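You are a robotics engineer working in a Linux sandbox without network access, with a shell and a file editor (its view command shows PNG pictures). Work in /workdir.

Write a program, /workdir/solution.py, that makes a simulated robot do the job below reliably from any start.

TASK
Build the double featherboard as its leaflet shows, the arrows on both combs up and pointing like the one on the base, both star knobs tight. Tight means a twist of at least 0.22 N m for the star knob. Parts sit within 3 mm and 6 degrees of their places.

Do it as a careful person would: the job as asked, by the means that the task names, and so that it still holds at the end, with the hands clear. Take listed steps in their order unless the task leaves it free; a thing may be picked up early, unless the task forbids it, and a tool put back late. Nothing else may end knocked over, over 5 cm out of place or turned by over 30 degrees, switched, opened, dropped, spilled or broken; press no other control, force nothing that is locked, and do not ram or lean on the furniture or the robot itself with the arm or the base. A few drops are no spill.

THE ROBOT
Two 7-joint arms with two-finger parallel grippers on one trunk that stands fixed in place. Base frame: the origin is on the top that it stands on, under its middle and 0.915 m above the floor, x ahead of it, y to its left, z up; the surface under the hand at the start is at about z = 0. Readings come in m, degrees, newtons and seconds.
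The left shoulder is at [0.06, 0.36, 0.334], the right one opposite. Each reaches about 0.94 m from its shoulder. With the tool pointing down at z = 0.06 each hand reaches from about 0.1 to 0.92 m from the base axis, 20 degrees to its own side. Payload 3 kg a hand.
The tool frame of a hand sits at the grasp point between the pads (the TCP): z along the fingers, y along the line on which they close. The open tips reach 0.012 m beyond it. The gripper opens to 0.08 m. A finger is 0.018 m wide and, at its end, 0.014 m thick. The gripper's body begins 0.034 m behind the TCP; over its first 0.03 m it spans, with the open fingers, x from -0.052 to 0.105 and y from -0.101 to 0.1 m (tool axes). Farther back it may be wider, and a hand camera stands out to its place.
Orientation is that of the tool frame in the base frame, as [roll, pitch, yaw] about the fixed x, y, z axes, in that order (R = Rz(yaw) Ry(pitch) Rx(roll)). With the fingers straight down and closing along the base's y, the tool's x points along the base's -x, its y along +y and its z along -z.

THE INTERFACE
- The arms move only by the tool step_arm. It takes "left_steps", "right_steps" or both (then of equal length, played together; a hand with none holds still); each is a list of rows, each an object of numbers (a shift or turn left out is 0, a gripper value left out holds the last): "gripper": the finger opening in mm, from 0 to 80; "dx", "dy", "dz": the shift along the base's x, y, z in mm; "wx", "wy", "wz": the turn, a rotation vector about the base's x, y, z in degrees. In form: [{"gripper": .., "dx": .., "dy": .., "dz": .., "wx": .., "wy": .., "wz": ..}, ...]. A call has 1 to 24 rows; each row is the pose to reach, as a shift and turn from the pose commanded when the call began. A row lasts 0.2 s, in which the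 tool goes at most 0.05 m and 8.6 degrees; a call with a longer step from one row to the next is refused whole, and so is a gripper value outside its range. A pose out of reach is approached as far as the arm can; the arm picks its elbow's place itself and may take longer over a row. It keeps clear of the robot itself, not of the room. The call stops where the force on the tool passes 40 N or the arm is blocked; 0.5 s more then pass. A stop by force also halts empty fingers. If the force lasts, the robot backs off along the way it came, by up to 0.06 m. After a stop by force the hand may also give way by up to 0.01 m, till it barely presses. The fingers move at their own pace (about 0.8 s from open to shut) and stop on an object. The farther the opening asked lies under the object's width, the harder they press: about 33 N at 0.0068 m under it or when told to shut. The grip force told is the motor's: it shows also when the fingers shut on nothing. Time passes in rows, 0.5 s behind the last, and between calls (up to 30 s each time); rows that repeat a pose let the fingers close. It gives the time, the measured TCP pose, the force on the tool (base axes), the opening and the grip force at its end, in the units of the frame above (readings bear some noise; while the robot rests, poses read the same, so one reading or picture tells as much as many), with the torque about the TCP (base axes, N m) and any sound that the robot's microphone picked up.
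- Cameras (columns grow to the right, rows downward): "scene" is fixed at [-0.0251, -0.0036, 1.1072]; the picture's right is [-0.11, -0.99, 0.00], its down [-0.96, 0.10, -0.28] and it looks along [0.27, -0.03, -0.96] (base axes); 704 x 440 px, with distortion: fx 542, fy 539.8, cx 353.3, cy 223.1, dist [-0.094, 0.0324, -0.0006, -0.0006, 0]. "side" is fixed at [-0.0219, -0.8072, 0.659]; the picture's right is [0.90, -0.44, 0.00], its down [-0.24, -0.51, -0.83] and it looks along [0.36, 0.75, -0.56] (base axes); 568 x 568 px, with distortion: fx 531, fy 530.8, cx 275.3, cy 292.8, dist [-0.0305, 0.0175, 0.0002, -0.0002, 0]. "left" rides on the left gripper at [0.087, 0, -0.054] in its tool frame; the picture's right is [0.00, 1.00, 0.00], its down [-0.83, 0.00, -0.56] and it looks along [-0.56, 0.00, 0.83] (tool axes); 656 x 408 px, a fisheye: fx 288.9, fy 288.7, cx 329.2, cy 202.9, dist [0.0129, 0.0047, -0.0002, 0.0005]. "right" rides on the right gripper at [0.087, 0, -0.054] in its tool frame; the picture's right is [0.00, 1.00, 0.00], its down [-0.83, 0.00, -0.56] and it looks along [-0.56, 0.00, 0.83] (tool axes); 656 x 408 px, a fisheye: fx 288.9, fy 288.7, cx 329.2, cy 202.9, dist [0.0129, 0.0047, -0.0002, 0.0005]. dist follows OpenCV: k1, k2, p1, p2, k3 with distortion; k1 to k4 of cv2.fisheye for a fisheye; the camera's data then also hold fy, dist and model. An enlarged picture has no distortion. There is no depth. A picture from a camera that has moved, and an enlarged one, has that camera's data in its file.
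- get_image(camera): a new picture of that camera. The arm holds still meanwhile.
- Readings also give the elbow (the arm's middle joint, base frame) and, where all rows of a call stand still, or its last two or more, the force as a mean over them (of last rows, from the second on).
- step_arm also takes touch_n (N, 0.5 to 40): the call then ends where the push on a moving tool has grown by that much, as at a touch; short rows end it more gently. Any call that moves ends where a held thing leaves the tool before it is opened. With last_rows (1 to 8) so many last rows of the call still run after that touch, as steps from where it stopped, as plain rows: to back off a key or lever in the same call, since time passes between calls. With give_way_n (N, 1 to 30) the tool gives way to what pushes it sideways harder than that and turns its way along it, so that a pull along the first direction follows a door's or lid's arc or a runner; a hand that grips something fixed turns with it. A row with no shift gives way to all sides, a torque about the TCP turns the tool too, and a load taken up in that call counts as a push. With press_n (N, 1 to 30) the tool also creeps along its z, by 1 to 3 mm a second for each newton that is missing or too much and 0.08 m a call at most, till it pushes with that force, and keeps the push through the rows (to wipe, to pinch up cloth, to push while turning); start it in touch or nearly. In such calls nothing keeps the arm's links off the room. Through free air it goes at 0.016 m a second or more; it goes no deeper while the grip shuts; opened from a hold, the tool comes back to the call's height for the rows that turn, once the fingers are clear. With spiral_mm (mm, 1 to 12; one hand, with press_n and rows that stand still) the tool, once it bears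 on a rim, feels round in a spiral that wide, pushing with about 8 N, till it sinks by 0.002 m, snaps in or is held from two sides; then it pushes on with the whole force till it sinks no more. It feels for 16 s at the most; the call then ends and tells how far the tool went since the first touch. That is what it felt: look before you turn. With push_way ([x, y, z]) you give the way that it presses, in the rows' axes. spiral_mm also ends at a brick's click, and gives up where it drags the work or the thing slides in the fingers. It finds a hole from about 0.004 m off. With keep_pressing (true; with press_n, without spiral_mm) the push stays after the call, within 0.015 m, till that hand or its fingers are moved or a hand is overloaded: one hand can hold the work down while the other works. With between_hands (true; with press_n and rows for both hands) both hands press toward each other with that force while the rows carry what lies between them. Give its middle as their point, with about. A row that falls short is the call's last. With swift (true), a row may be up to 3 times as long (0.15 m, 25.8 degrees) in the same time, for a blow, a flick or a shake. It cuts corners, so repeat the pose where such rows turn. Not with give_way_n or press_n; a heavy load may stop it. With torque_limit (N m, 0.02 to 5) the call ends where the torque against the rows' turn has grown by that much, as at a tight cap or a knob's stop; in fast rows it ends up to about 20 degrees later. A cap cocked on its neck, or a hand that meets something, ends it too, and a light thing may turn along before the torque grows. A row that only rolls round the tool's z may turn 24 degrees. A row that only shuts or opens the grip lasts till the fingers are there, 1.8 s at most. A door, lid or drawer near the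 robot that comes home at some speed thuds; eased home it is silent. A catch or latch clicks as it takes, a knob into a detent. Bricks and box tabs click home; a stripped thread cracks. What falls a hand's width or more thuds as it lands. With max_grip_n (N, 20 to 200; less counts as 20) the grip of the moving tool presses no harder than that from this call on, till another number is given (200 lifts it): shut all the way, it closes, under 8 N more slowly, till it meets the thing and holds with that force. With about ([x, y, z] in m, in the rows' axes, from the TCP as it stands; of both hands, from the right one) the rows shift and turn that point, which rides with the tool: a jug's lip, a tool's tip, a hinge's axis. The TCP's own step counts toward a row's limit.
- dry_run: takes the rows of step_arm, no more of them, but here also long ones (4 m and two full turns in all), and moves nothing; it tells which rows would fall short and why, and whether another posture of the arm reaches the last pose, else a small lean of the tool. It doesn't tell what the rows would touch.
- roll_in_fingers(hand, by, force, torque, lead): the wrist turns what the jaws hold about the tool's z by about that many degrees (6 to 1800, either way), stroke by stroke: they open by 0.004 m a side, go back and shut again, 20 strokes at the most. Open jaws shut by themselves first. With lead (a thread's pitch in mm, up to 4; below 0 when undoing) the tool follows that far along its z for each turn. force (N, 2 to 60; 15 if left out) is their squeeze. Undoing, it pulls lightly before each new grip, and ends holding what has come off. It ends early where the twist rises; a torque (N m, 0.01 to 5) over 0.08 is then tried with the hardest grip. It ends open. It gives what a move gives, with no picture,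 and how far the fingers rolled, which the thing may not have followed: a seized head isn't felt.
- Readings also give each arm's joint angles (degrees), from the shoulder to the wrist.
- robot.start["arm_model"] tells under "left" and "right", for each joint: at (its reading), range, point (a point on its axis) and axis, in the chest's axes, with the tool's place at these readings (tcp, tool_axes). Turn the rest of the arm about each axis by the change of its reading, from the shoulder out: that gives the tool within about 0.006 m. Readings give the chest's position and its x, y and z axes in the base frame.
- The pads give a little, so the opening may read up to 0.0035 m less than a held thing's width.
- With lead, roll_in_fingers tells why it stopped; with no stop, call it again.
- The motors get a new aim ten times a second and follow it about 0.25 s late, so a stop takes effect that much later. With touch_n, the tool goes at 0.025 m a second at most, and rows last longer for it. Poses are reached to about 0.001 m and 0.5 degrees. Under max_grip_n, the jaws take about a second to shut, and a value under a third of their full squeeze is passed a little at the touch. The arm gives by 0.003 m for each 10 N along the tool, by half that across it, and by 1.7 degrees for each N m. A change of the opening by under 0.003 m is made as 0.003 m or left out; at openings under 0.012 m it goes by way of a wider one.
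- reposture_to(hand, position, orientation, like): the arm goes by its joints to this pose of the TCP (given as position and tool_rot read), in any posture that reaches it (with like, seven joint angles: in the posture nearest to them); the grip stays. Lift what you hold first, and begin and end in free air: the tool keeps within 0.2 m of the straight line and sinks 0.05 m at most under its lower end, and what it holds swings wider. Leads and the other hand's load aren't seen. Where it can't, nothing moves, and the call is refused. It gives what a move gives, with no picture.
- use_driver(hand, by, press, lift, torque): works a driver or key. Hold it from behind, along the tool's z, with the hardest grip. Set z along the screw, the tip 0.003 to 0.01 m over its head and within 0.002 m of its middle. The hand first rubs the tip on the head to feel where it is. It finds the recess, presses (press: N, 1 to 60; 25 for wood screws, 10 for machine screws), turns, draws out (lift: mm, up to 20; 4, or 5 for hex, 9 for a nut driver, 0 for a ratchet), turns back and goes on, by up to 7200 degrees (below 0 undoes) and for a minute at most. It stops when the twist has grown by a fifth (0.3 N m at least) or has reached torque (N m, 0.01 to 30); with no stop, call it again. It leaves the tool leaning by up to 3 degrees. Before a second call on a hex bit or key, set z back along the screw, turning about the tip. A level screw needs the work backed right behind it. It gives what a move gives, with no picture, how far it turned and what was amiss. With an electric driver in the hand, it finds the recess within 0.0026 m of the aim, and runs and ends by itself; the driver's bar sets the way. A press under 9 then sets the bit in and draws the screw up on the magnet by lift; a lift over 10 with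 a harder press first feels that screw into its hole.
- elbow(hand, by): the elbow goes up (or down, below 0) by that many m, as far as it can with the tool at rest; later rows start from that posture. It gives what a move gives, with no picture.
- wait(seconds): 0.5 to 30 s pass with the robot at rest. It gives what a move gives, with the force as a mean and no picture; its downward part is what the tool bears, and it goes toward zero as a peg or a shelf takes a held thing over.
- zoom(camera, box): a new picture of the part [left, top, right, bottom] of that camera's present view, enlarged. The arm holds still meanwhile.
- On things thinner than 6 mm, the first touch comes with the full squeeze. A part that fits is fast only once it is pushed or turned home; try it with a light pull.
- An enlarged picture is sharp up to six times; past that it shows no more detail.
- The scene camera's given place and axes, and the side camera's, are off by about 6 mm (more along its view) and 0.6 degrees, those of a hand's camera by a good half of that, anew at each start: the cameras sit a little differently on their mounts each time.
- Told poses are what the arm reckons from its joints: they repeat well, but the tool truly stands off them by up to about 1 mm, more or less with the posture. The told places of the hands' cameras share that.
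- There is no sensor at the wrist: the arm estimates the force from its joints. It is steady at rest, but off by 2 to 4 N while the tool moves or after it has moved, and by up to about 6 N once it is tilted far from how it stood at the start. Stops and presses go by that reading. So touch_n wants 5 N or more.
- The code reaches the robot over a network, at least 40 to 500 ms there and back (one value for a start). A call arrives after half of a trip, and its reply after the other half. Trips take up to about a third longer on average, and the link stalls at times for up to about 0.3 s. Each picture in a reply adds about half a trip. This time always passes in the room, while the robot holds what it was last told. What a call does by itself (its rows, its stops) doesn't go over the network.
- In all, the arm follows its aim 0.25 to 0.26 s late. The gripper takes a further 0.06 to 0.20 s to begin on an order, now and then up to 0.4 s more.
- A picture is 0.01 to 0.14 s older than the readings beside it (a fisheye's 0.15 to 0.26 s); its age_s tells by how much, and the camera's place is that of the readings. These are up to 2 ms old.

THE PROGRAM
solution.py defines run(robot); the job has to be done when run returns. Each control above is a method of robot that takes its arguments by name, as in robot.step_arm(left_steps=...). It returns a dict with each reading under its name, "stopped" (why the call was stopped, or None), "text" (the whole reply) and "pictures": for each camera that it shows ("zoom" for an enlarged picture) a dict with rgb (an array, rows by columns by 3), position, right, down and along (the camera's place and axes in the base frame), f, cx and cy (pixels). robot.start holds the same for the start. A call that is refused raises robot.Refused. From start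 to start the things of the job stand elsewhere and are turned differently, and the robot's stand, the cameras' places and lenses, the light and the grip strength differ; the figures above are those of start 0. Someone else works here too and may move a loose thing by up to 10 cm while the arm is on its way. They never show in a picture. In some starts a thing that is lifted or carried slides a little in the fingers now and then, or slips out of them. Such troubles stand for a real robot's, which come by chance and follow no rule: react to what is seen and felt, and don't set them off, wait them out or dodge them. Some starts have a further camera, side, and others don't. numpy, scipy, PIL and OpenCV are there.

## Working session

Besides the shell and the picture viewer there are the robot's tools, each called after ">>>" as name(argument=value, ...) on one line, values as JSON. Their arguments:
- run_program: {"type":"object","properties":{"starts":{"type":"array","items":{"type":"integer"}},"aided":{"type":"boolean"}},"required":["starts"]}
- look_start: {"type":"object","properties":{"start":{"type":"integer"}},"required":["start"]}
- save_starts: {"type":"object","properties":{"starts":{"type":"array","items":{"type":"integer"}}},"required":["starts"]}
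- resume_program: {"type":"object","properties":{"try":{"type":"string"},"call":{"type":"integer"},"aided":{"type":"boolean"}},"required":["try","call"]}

Start 0 reads:
time_s: 0.0
left_position: [0.5875, -0.0189, 0.3166]
left_tool_rot: [180.0, 0.0, 180.0]
left_force: [0.0, 0.0, 0.0]
left_torque: [0.0, 0.0, 0.0]
left_opening: 0.0799
left_grasp_force: 0.0
left_joint angles: [31.7, 18.4, 4.5, 96.2, -1.6, 65.5, 36.7]
left_elbow: [0.2079, 0.261, 0.6079]
right_position: [0.4434, -0.4318, 0.3632]
right_tool_rot: [-180.0, 0.0, 180.0]
right_force: [0.0, 0.0, 0.0]
right_torque: [0.0, 0.0, 0.0]
right_opening: 0.0799
right_grasp_force: 0.0
right_joint angles: [-9.8, -29.3, -0.7, 143.1, -0.4, 66.2, -10.3]
right_elbow: [-0.0218, -0.3469, 0.65]
chest position: [0.0, -0.0, 0.334]
chest axes: [[1.0, -0.0002, 0.0], [0.0002, 1.0, 0.0], [0.0, 0.0, 1.0]]
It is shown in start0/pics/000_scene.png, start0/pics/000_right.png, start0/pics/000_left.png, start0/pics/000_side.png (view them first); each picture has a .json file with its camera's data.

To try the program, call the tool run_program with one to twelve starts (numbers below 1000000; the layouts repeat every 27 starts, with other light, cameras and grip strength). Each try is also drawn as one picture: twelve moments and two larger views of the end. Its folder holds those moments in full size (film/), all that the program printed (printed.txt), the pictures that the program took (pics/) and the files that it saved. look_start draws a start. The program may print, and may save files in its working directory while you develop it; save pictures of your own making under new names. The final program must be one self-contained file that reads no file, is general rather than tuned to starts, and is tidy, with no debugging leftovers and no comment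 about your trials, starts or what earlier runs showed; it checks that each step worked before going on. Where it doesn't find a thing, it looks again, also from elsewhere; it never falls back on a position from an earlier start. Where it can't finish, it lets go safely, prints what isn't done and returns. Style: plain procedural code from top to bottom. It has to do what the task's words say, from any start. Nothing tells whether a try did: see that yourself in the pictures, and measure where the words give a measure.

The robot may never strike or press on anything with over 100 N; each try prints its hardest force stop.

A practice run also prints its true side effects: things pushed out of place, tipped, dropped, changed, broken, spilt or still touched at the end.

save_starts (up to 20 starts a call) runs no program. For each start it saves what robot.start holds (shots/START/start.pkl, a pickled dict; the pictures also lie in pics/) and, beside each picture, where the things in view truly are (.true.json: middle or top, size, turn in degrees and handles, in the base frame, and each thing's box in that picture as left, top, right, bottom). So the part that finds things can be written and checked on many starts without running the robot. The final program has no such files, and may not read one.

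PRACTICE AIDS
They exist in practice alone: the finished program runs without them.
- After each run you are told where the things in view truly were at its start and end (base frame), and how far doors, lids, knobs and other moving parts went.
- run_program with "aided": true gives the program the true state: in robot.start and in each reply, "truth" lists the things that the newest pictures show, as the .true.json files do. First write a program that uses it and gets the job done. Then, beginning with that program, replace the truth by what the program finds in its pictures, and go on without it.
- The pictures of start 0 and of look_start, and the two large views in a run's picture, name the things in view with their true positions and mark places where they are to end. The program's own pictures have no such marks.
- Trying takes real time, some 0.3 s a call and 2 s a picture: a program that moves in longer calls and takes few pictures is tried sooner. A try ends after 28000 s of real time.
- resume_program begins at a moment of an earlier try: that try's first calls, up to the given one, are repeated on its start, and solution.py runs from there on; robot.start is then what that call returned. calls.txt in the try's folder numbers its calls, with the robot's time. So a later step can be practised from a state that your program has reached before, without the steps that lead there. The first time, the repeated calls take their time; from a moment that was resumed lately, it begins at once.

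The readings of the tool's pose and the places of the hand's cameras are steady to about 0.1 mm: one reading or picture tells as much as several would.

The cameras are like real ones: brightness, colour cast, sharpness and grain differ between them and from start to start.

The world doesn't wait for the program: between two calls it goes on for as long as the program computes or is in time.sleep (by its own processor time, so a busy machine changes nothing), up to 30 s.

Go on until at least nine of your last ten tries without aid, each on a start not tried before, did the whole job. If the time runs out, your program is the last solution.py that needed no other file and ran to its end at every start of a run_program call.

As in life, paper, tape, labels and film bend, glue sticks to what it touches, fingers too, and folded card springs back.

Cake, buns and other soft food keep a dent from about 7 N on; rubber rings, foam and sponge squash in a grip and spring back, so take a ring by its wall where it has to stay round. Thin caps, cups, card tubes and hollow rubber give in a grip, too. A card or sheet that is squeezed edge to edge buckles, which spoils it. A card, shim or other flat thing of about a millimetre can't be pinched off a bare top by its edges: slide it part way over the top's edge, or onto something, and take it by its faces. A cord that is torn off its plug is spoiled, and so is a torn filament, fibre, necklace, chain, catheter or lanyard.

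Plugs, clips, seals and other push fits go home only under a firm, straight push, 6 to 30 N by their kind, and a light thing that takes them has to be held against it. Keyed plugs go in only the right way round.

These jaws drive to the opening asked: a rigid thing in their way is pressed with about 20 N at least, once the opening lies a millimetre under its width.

```bash
cd /workdir; ls -laR . | head -60; nproc; free -g; python3 -c "import cv2, scipy, numpy; print(cv2.__version__, scipy.__version__, numpy.__version__)"; for f in start0/pics/*.json; do echo $f; cat $f; echo; done
```

```text
.:
total 16
drwxr-xr-x  4 agent agent 4096 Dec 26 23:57 .
drwxr-xr-x 22 root  root  4096 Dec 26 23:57 ..
drwxr-xr-x  2 agent agent 4096 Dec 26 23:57 pics
drwxr-xr-x  3 agent agent 4096 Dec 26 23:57 start0

./pics:
total 8
drwxr-xr-x 2 agent agent 4096 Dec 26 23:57 .
drwxr-xr-x 4 agent agent 4096 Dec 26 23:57 ..

./start0:
total 12
drwxr-xr-x 3 agent agent 4096 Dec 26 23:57 .
drwxr-xr-x 4 agent agent 4096 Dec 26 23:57 ..
drwxr-xr-x 2 agent agent 4096 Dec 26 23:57 pics

./start0/pics:
total 1660
drwxr-xr-x 2 agent agent   4096 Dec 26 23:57 .
drwxr-xr-x 3 agent agent   4096 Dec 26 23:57 ..
-rw-r--r-- 1 agent agent    270 Jan  1  1970 000_left.json
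-rw-r--r-- 1 agent agent 388714 Jan  1  1970 000_left.png
-rw-r--r-- 1 agent agent    269 Jan  1  1970 000_right.json
-rw-r--r-- 1 agent agent 351105 Jan  1  1970 000_right.png
-rw-r--r-- 1 agent agent    279 Jan  1  1970 000_scene.json
-rw-r--r-- 1 agent agent 414837 Jan  1  1970 000_scene.png
-rw-r--r-- 1 agent agent    278 Jan  1  1970 000_side.json
-rw-r--r-- 1 agent agent 515364 Jan  1  1970 000_side.png
2
               total        used        free      shared  buff/cache   available
Mem:               3           0           3           0           0           3
Swap:              0           0           0
4.12.0 1.16.1 2.3.5
start0/pics/000_left.json
{"position": [0.5002, -0.0193, 0.3686], "right": [0.0018, 1.0, 0.0019], "down": [0.827, -0.0025, 0.5623], "along": [0.5623, 0.0006, -0.827], "f": 288.9, "cx": 329.2, "cy": 202.9, "fy": 288.7, "dist": [0.0129, 0.0047, -0.0002, 0.0005], "model": "fisheye", "age_s": 0.176}
start0/pics/000_right.json
{"position": [0.3569, -0.4321, 0.4172], "right": [0.0012, 1.0, 0.001], "down": [0.827, -0.0015, 0.5621], "along": [0.5621, 0.0002, -0.827], "f": 288.9, "cx": 329.2, "cy": 202.9, "fy": 288.7, "dist": [0.0129, 0.0047, -0.0002, 0.0005], "model": "fisheye", "age_s": 0.233}
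start0/pics/000_scene.json
{"position": [-0.0251, -0.0036, 1.1072], "right": [-0.1082, -0.9941, 0.0], "down": [-0.9554, 0.104, -0.2763], "along": [0.2747, -0.0299, -0.9611], "f": 542.0, "cx": 353.3, "cy": 223.1, "fy": 539.8, "dist": [-0.094, 0.0324, -0.0006, -0.0006, 0], "model": "radial", "age_s": 0.019}
start0/pics/000_side.json
{"position": [-0.0219, -0.8072, 0.659], "right": [0.9003, -0.4352, 0.0], "down": [-0.2443, -0.5054, -0.8276], "along": [0.3602, 0.7451, -0.5613], "f": 531.0, "cx": 275.3, "cy": 292.8, "fy": 530.8, "dist": [-0.0305, 0.0175, 0.0002, -0.0002, 0], "model": "radial", "age_s": 0.042}
```

View /workdir/start0/pics/000_scene.png

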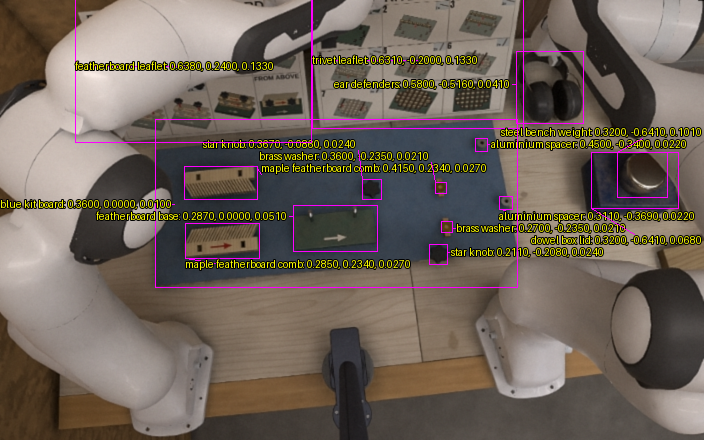

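View /workdir/start0/pics/000_right.png

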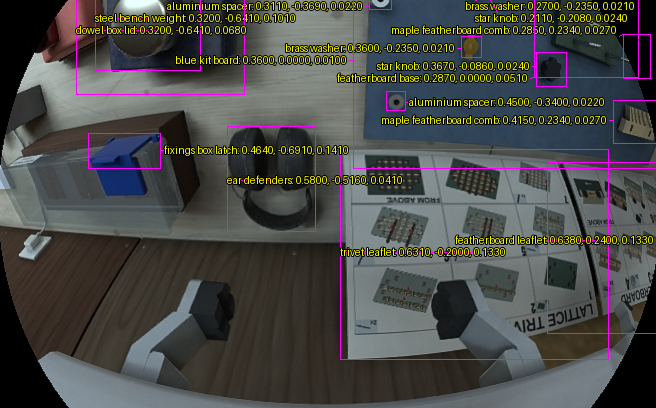

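View /workdir/start0/pics/000_left.png

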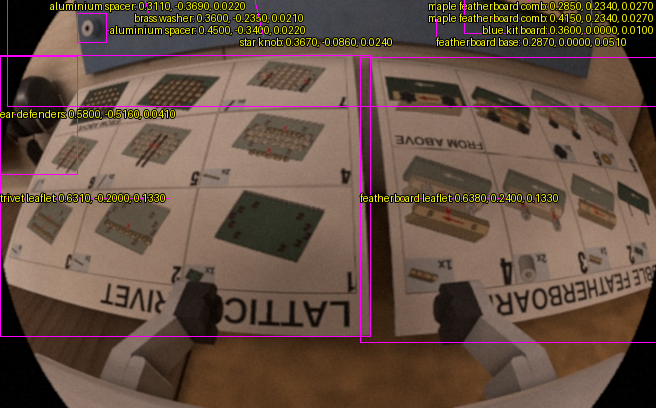

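View /workdir/start0/pics/000_side.png

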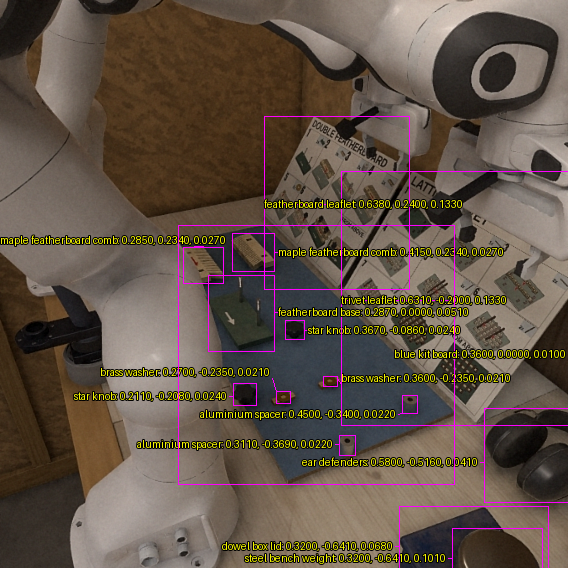

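>>> save_starts(starts=[0,1,2,3,4,5,6,7,8,9,10,11,12,13,14,15,16,17,18,19])

```text
shots/0: start.pkl, pics/000_scene.true.json, pics/000_right.true.json, pics/000_left.true.json, pics/000_side.true.json
shots/1: start.pkl, pics/000_scene.true.json, pics/000_right.true.json, pics/000_left.true.json, pics/000_side.true.json
shots/2: start.pkl, pics/000_scene.true.json, pics/000_right.true.json, pics/000_left.true.json, pics/000_side.true.json
shots/3: start.pkl, pics/000_scene.true.json, pics/000_right.true.json, pics/000_left.true.json, pics/000_side.true.json
shots/4: start.pkl, pics/000_scene.true.json, pics/000_right.true.json, pics/000_left.true.json, pics/000_side.true.json
shots/5: start.pkl, pics/000_scene.true.json, pics/000_right.true.json, pics/000_left.true.json, pics/000_side.true.json
shots/6: start.pkl, pics/000_scene.true.json, pics/000_right.true.json, pics/000_left.true.json, pics/000_side.true.json
shots/7: start.pkl, pics/000_scene.true.json, pics/000_right.true.json, pics/000_left.true.json, pics/000_side.true.json
shots/8: start.pkl, pics/000_scene.true.json, pics/000_right.true.json, pics/000_left.true.json, pics/000_side.true.json
shots/9: start.pkl, pics/000_scene.true.json, pics/000_right.true.json, pics/000_left.true.json, pics/000_side.true.json
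shots/10: start.pkl, pics/000_scene.true.json, pics/000_right.true.json, pics/000_left.true.json, pics/000_side.true.json
shots/11: start.pkl, pics/000_scene.true.json, pics/000_right.true.json, pics/000_left.true.json, pics/000_side.true.json
shots/12: start.pkl, pics/000_scene.true.json, pics/000_right.true.json, pics/000_left.true.json, pics/000_side.true.json
shots/13: start.pkl, pics/000_scene.true.json, pics/000_right.true.json, pics/000_left.true.json, pics/000_side.true.json
shots/14: start.pkl, pics/000_scene.true.json, pics/000_right.true.json, pics/000_left.true.json, pics/000_side.true.json
shots/15: start.pkl, pics/000_scene.true.json, pics/000_right.true.json, pics/000_left.true.json, pics/000_side.true.json
shots/16: start.pkl, pics/000_scene.true.json, pics/000_right.true.json, pics/000_left.true.json, pics/000_side.true.json
shots/17: start.pkl, pics/000_scene.true.json, pics/000_right.true.json, pics/000_left.true.json, pics/000_side.true.json
shots/18: start.pkl, pics/000_scene.true.json, pics/000_right.true.json, pics/000_left.true.json, pics/000_side.true.json
shots/19: start.pkl, pics/000_scene.true.json, pics/000_right.true.json, pics/000_left.true.json, pics/000_side.true.json
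```

>>> save_starts(starts=[20,21,22,23,24,25,26])

```text
shots/20: start.pkl, pics/000_scene.true.json, pics/000_right.true.json, pics/000_left.true.json, pics/000_side.true.json
shots/21: start.pkl, pics/000_scene.true.json, pics/000_right.true.json, pics/000_left.true.json, pics/000_side.true.json
shots/22: start.pkl, pics/000_scene.true.json, pics/000_right.true.json, pics/000_left.true.json, pics/000_side.true.json
shots/23: start.pkl, pics/000_scene.true.json, pics/000_right.true.json, pics/000_left.true.json, pics/000_side.true.json
shots/24: start.pkl, pics/000_scene.true.json, pics/000_right.true.json, pics/000_left.true.json, pics/000_side.true.json
shots/25: start.pkl, pics/000_scene.true.json, pics/000_right.true.json, pics/000_left.true.json, pics/000_side.true.json
shots/26: start.pkl, pics/000_scene.true.json, pics/000_right.true.json, pics/000_left.true.json, pics/000_side.true.json
```

```bash
cd /workdir; ls -R shots/0; cat shots/0/pics/000_scene.true.json; python3 - <<'E'
import pickle
s=pickle.load(open('shots/0/start.pkl','rb'))
for k,v in s.items():
    if k=='pictures':
        for c,p in v.items():
            print(c,{a:(b.shape if a=='rgb' else b) for a,b in p.items()})
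    else: print(k,v)
E
```

```text
shots/0:
pics
start.pkl

shots/0/pics:
000_left.json
000_left.png
000_left.true.json
000_right.json
000_right.png
000_right.true.json
000_scene.json
000_scene.png
000_scene.true.json
000_side.json
000_side.png
000_side.true.json
{"time_s": 0.0, "things": [{"name": "maple featherboard comb", "centre": [0.285, 0.234, 0.027], "size": [0.152, 0.056, 0.014], "yaw": -90.0, "tilt": 0, "foot_top_z": [0.02, 0.034], "box": [185, 223, 259, 258]}, {"name": "aluminium spacer", "centre": [0.45, -0.34, 0.022], "size": [0.022, 0.022, 0.02], "yaw": -113.0, "tilt": 0, "foot_top_z": [0.012, 0.032], "box": [475, 138, 487, 151]}, {"name": "brass washer", "centre": [0.27, -0.235, 0.021], "size": [0.024, 0.024, 0.002], "yaw": 180.0, "tilt": 0, "foot_top_z": [0.02, 0.022], "box": [441, 221, 452, 232]}, {"name": "maple featherboard comb", "centre": [0.415, 0.234, 0.027], "size": [0.152, 0.056, 0.014], "yaw": -90.0, "tilt": 180, "foot_top_z": [0.02, 0.034], "box": [184, 166, 257, 199]}, {"name": "aluminium spacer", "centre": [0.311, -0.369, 0.022], "size": [0.022, 0.022, 0.02], "yaw": -108.0, "tilt": 0, "foot_top_z": [0.012, 0.032], "box": [499, 196, 512, 209]}, {"name": "brass washer", "centre": [0.36, -0.235, 0.021], "size": [0.024, 0.024, 0.002], "yaw": 180.0, "tilt": 0, "foot_top_z": [0.02, 0.022], "box": [435, 182, 446, 193]}, {"name": "star knob", "centre": [0.211, -0.208, 0.024], "size": [0.036, 0.039, 0.024], "yaw": -163.0, "tilt": 0, "foot_top_z": [0.012, 0.036], "box": [429, 244, 447, 264]}, {"name": "star knob", "centre": [0.367, -0.086, 0.024], "size": [0.036, 0.039, 0.024], "yaw": 94.0, "tilt": 0, "foot_top_z": [0.012, 0.036], "box": [362, 179, 381, 199]}, {"name": "trivet leaflet", "centre": [0.631, -0.2, 0.133], "size": [0.42, 0.193, 0.265], "yaw":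 -90.0, "tilt": 0, "foot_top_z": [0.0, 0.265], "box": [312, -7, 523, 128]}, {"name": "fixings box latch", "centre": [0.464, -0.691, 0.141], "handles": [[0.463, -0.691, 0.171]], "moves": "turns", "axis": [0.0, -1.0, 0.0], "pivot": [0.463, -0.691, 0.108], "now": 0.0, "shut_open": [0.0, 100.0]}, {"name": "ear defenders", "centre": [0.58, -0.516, 0.041], "size": [0.126, 0.191, 0.082], "yaw": -90.0, "tilt": 0, "foot_top_z": [0.0, 0.082], "handles": [[0.67, -0.516, 0.017]], "box": [516, 51, 583, 123]}, {"name": "featherboard leaflet", "centre": [0.638, 0.24, 0.133], "size": [0.42, 0.193, 0.265], "yaw": -91.0, "tilt": 0, "foot_top_z": [0.0, 0.265], "box": [75, -4, 311, 142]}, {"name": "steel bench weight", "centre": [0.32, -0.641, 0.101], "size": [0.084, 0.084, 0.054], "yaw": -90.0, "tilt": 0, "foot_top_z": [0.074, 0.128], "box": [617, 152, 667, 197]}, {"name": "dowel box lid", "centre": [0.32, -0.641, 0.068], "size": [0.174, 0.124, 0.013], "yaw": -96.0, "tilt": 0, "foot_top_z": [0.061, 0.074], "box": [591, 152, 678, 208]}, {"name": "blue kit board", "centre": [0.36, 0.0, 0.01], "size": [0.76, 0.31, 0.02], "yaw": -90.0, "tilt": 0, "foot_top_z": [0.0, 0.02], "box": [155, 119, 517, 287]}, {"name": "featherboard base", "centre": [0.287, 0.0, 0.051], "size": [0.17, 0.074, 0.079], "yaw": -90.0, "tilt": 0, "foot_top_z": [0.012, 0.091], "box": [293, 205, 377, 251]}]}stopped None
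text time_s: 0.0
left_position: [0.5875, -0.0189, 0.3166]
left_tool_rot: [180.0, 0.0, 180.0]
left_force: [0.0, 0.0, 0.0]
left_torque: [0.0, 0.0, 0.0]
left_opening: 0.0799
left_grasp_force: 0.0
left_joint angles: [31.7, 18.4, 4.5, 96.2, -1.6, 65.5, 36.7]
left_elbow: [0.2079, 0.261, 0.6079]
right_position: [0.4434, -0.4318, 0.3632]
right_tool_rot: [-180.0, 0.0, 180.0]
right_force: [0.0, 0.0, 0.0]
right_torque: [0.0, 0.0, 0.0]
right_opening: 0.0799
right_grasp_force: 0.0
right_joint angles: [-9.8, -29.3, -0.7, 143.1, -0.4, 66.2, -10.3]
right_elbow: [-0.0218, -0.3469, 0.65]
chest position: [0.0, -0.0, 0.334]
chest axes: [[1.0, -0.0002, 0.0], [0.0002, 1.0, 0.0], [0.0, 0.0, 1.0]]
time_s 0.0
left_position [0.5875, -0.0189, 0.3166]
left_tool_rot [180.0, 0.0, 180.0]
left_force [0.0, 0.0, 0.0]
left_torque [0.0, 0.0, 0.0]
left_opening 0.0799
left_grasp_force 0.0
left_joint angles [31.7, 18.4, 4.5, 96.2, -1.6, 65.5, 36.7]
left_elbow [0.2079, 0.261, 0.6079]
right_position [0.4434, -0.4318, 0.3632]
right_tool_rot [-180.0, 0.0, 180.0]
right_force [0.0, 0.0, 0.0]
right_torque [0.0, 0.0, 0.0]
right_opening 0.0799
right_grasp_force 0.0
right_joint angles [-9.8, -29.3, -0.7, 143.1, -0.4, 66.2, -10.3]
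right_elbow [-0.0218, -0.3469, 0.65]
chest position [0.0, -0.0, 0.334]
chest axes [[1.0, -0.0002, 0.0], [0.0002, 1.0, 0.0], [0.0, 0.0, 1.0]]
scene {'position': array([-0.0251, -0.0036,  1.1072]), 'right': array([-0.1082, -0.9941,  0.    ]), 'down': array([-0.9554,  0.104 , -0.2763]), 'along': array([ 0.2747, -0.0299, -0.9611]), 'f': 542.0, 'cx': 353.3, 'cy': 223.1, 'fy': 539.8, 'dist': array([-0.094 ,  0.0324, -0.0006, -0.0006,  0.    ]), 'model': 'radial', 'age_s': 0.019, 'rgb': (440, 704, 3)}
right {'position': array([ 0.3569, -0.4321,  0.4172]), 'right': array([0.0012, 1.    , 0.001 ]), 'down': array([ 0.827 , -0.0015,  0.5621]), 'along': array([ 5.621e-01,  2.000e-04, -8.270e-01]), 'f': 288.9, 'cx': 329.2, 'cy': 202.9, 'fy': 288.7, 'dist': array([ 0.0129,  0.0047, -0.0002,  0.0005]), 'model': 'fisheye', 'age_s': 0.233, 'rgb': (408, 656, 3)}
left {'position': array([ 0.5002, -0.0193,  0.3686]), 'right': array([0.0018, 1.    , 0.0019]), 'down': array([ 0.827 , -0.0025,  0.5623]), 'along': array([ 5.623e-01,  6.000e-04, -8.270e-01]), 'f': 288.9, 'cx': 329.2, 'cy': 202.9, 'fy': 288.7, 'dist': array([ 0.0129,  0.0047, -0.0002,  0.0005]), 'model': 'fisheye', 'age_s': 0.176, 'rgb': (408, 656, 3)}
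side {'position': array([-0.0219, -0.8072,  0.659 ]), 'right': array([ 0.9003, -0.4352,  0.    ]), 'down': array([-0.2443, -0.5054, -0.8276]), 'along': array([ 0.3602,  0.7451, -0.5613]), 'f': 531.0, 'cx': 275.3, 'cy': 292.8, 'fy': 530.8, 'dist': array([-0.0305,  0.0175,  0.0002, -0.0002,  0.    ]), 'model': 'radial', 'age_s': 0.042, 'rgb': (568, 568, 3)}
arm_model {'left': {'at': [31.73, 18.4, 4.52, 96.18, -1.58, 65.49, 36.68], 'range': [[-164.0, 164.0], [-99.0, 99.0], [-164.0, 164.0], [6.0, 174.0], [-164.0, 164.0], [-33.0, 179.0], [-209.0, 119.0]], 'point': [[0.06, 0.36, 0.0], [0.06, 0.36, 0.0], [0.1449, 0.3075, 0.2999], [0.2078, 0.261, 0.2739], [0.5168, 0.0337, 0.1895], [0.5168, 0.0337, 0.1895], [0.5874, -0.0189, 0.0825]], 'axis': [[0.0, 0.0, -1.0], [0.5259, 0.8505, 0.0], [-0.2685, 0.166, -0.9489], [0.5879, 0.8085, -0.0249], [-0.7297, 0.5434, 0.4151], [0.5973, 0.802, 0.0002], [0.0001, -0.0003, 1.0]], 'slides': [False, False, False, False, False, False, False], 'tcp': [0.5874, -0.0188, -0.0175], 'tool_axes': [[-1.0, 0.0, 0.0001], [0.0, 1.0, 0.0003], [-0.0001, 0.0003, -1.0]]}, 'right': {'at': [-9.81, -29.29, -0.69, 143.13, -0.39, 66.17, -10.3], 'range': [[-164.0, 164.0], [-99.0, 99.0], [-164.0, 164.0], [6.0, 174.0], [-164.0, 164.0], [-33.0, 179.0], [-209.0, 119.0]], 'point': [[0.06, -0.36, 0.0], [0.06, -0.36, 0.0], [-0.0923, -0.3337, 0.2756], [-0.0216, -0.3469, 0.316], [0.3567, -0.416, 0.2362], [0.3567, -0.416, 0.2362], [0.4433, -0.4317, 0.1292]], 'axis': [[0.0, 0.0, 1.0], [0.1704, 0.9854, 0.0], [-0.482, 0.0834, 0.8722], [0.1808, 0.9835, 0.0059], [0.9, -0.163, -0.4043], [0.1781, 0.984, -0.0004], [-0.0003, -0.0003, -1.0]], 'slides': [False, False, False, False, False, False, False], 'tcp': [0.4432, -0.4317, 0.0292], 'tool_axes': [[-1.0, -0.0008, 0.0003], [-0.0008, 1.0, -0.0003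], [-0.0003, -0.0003, -1.0]]}}
```

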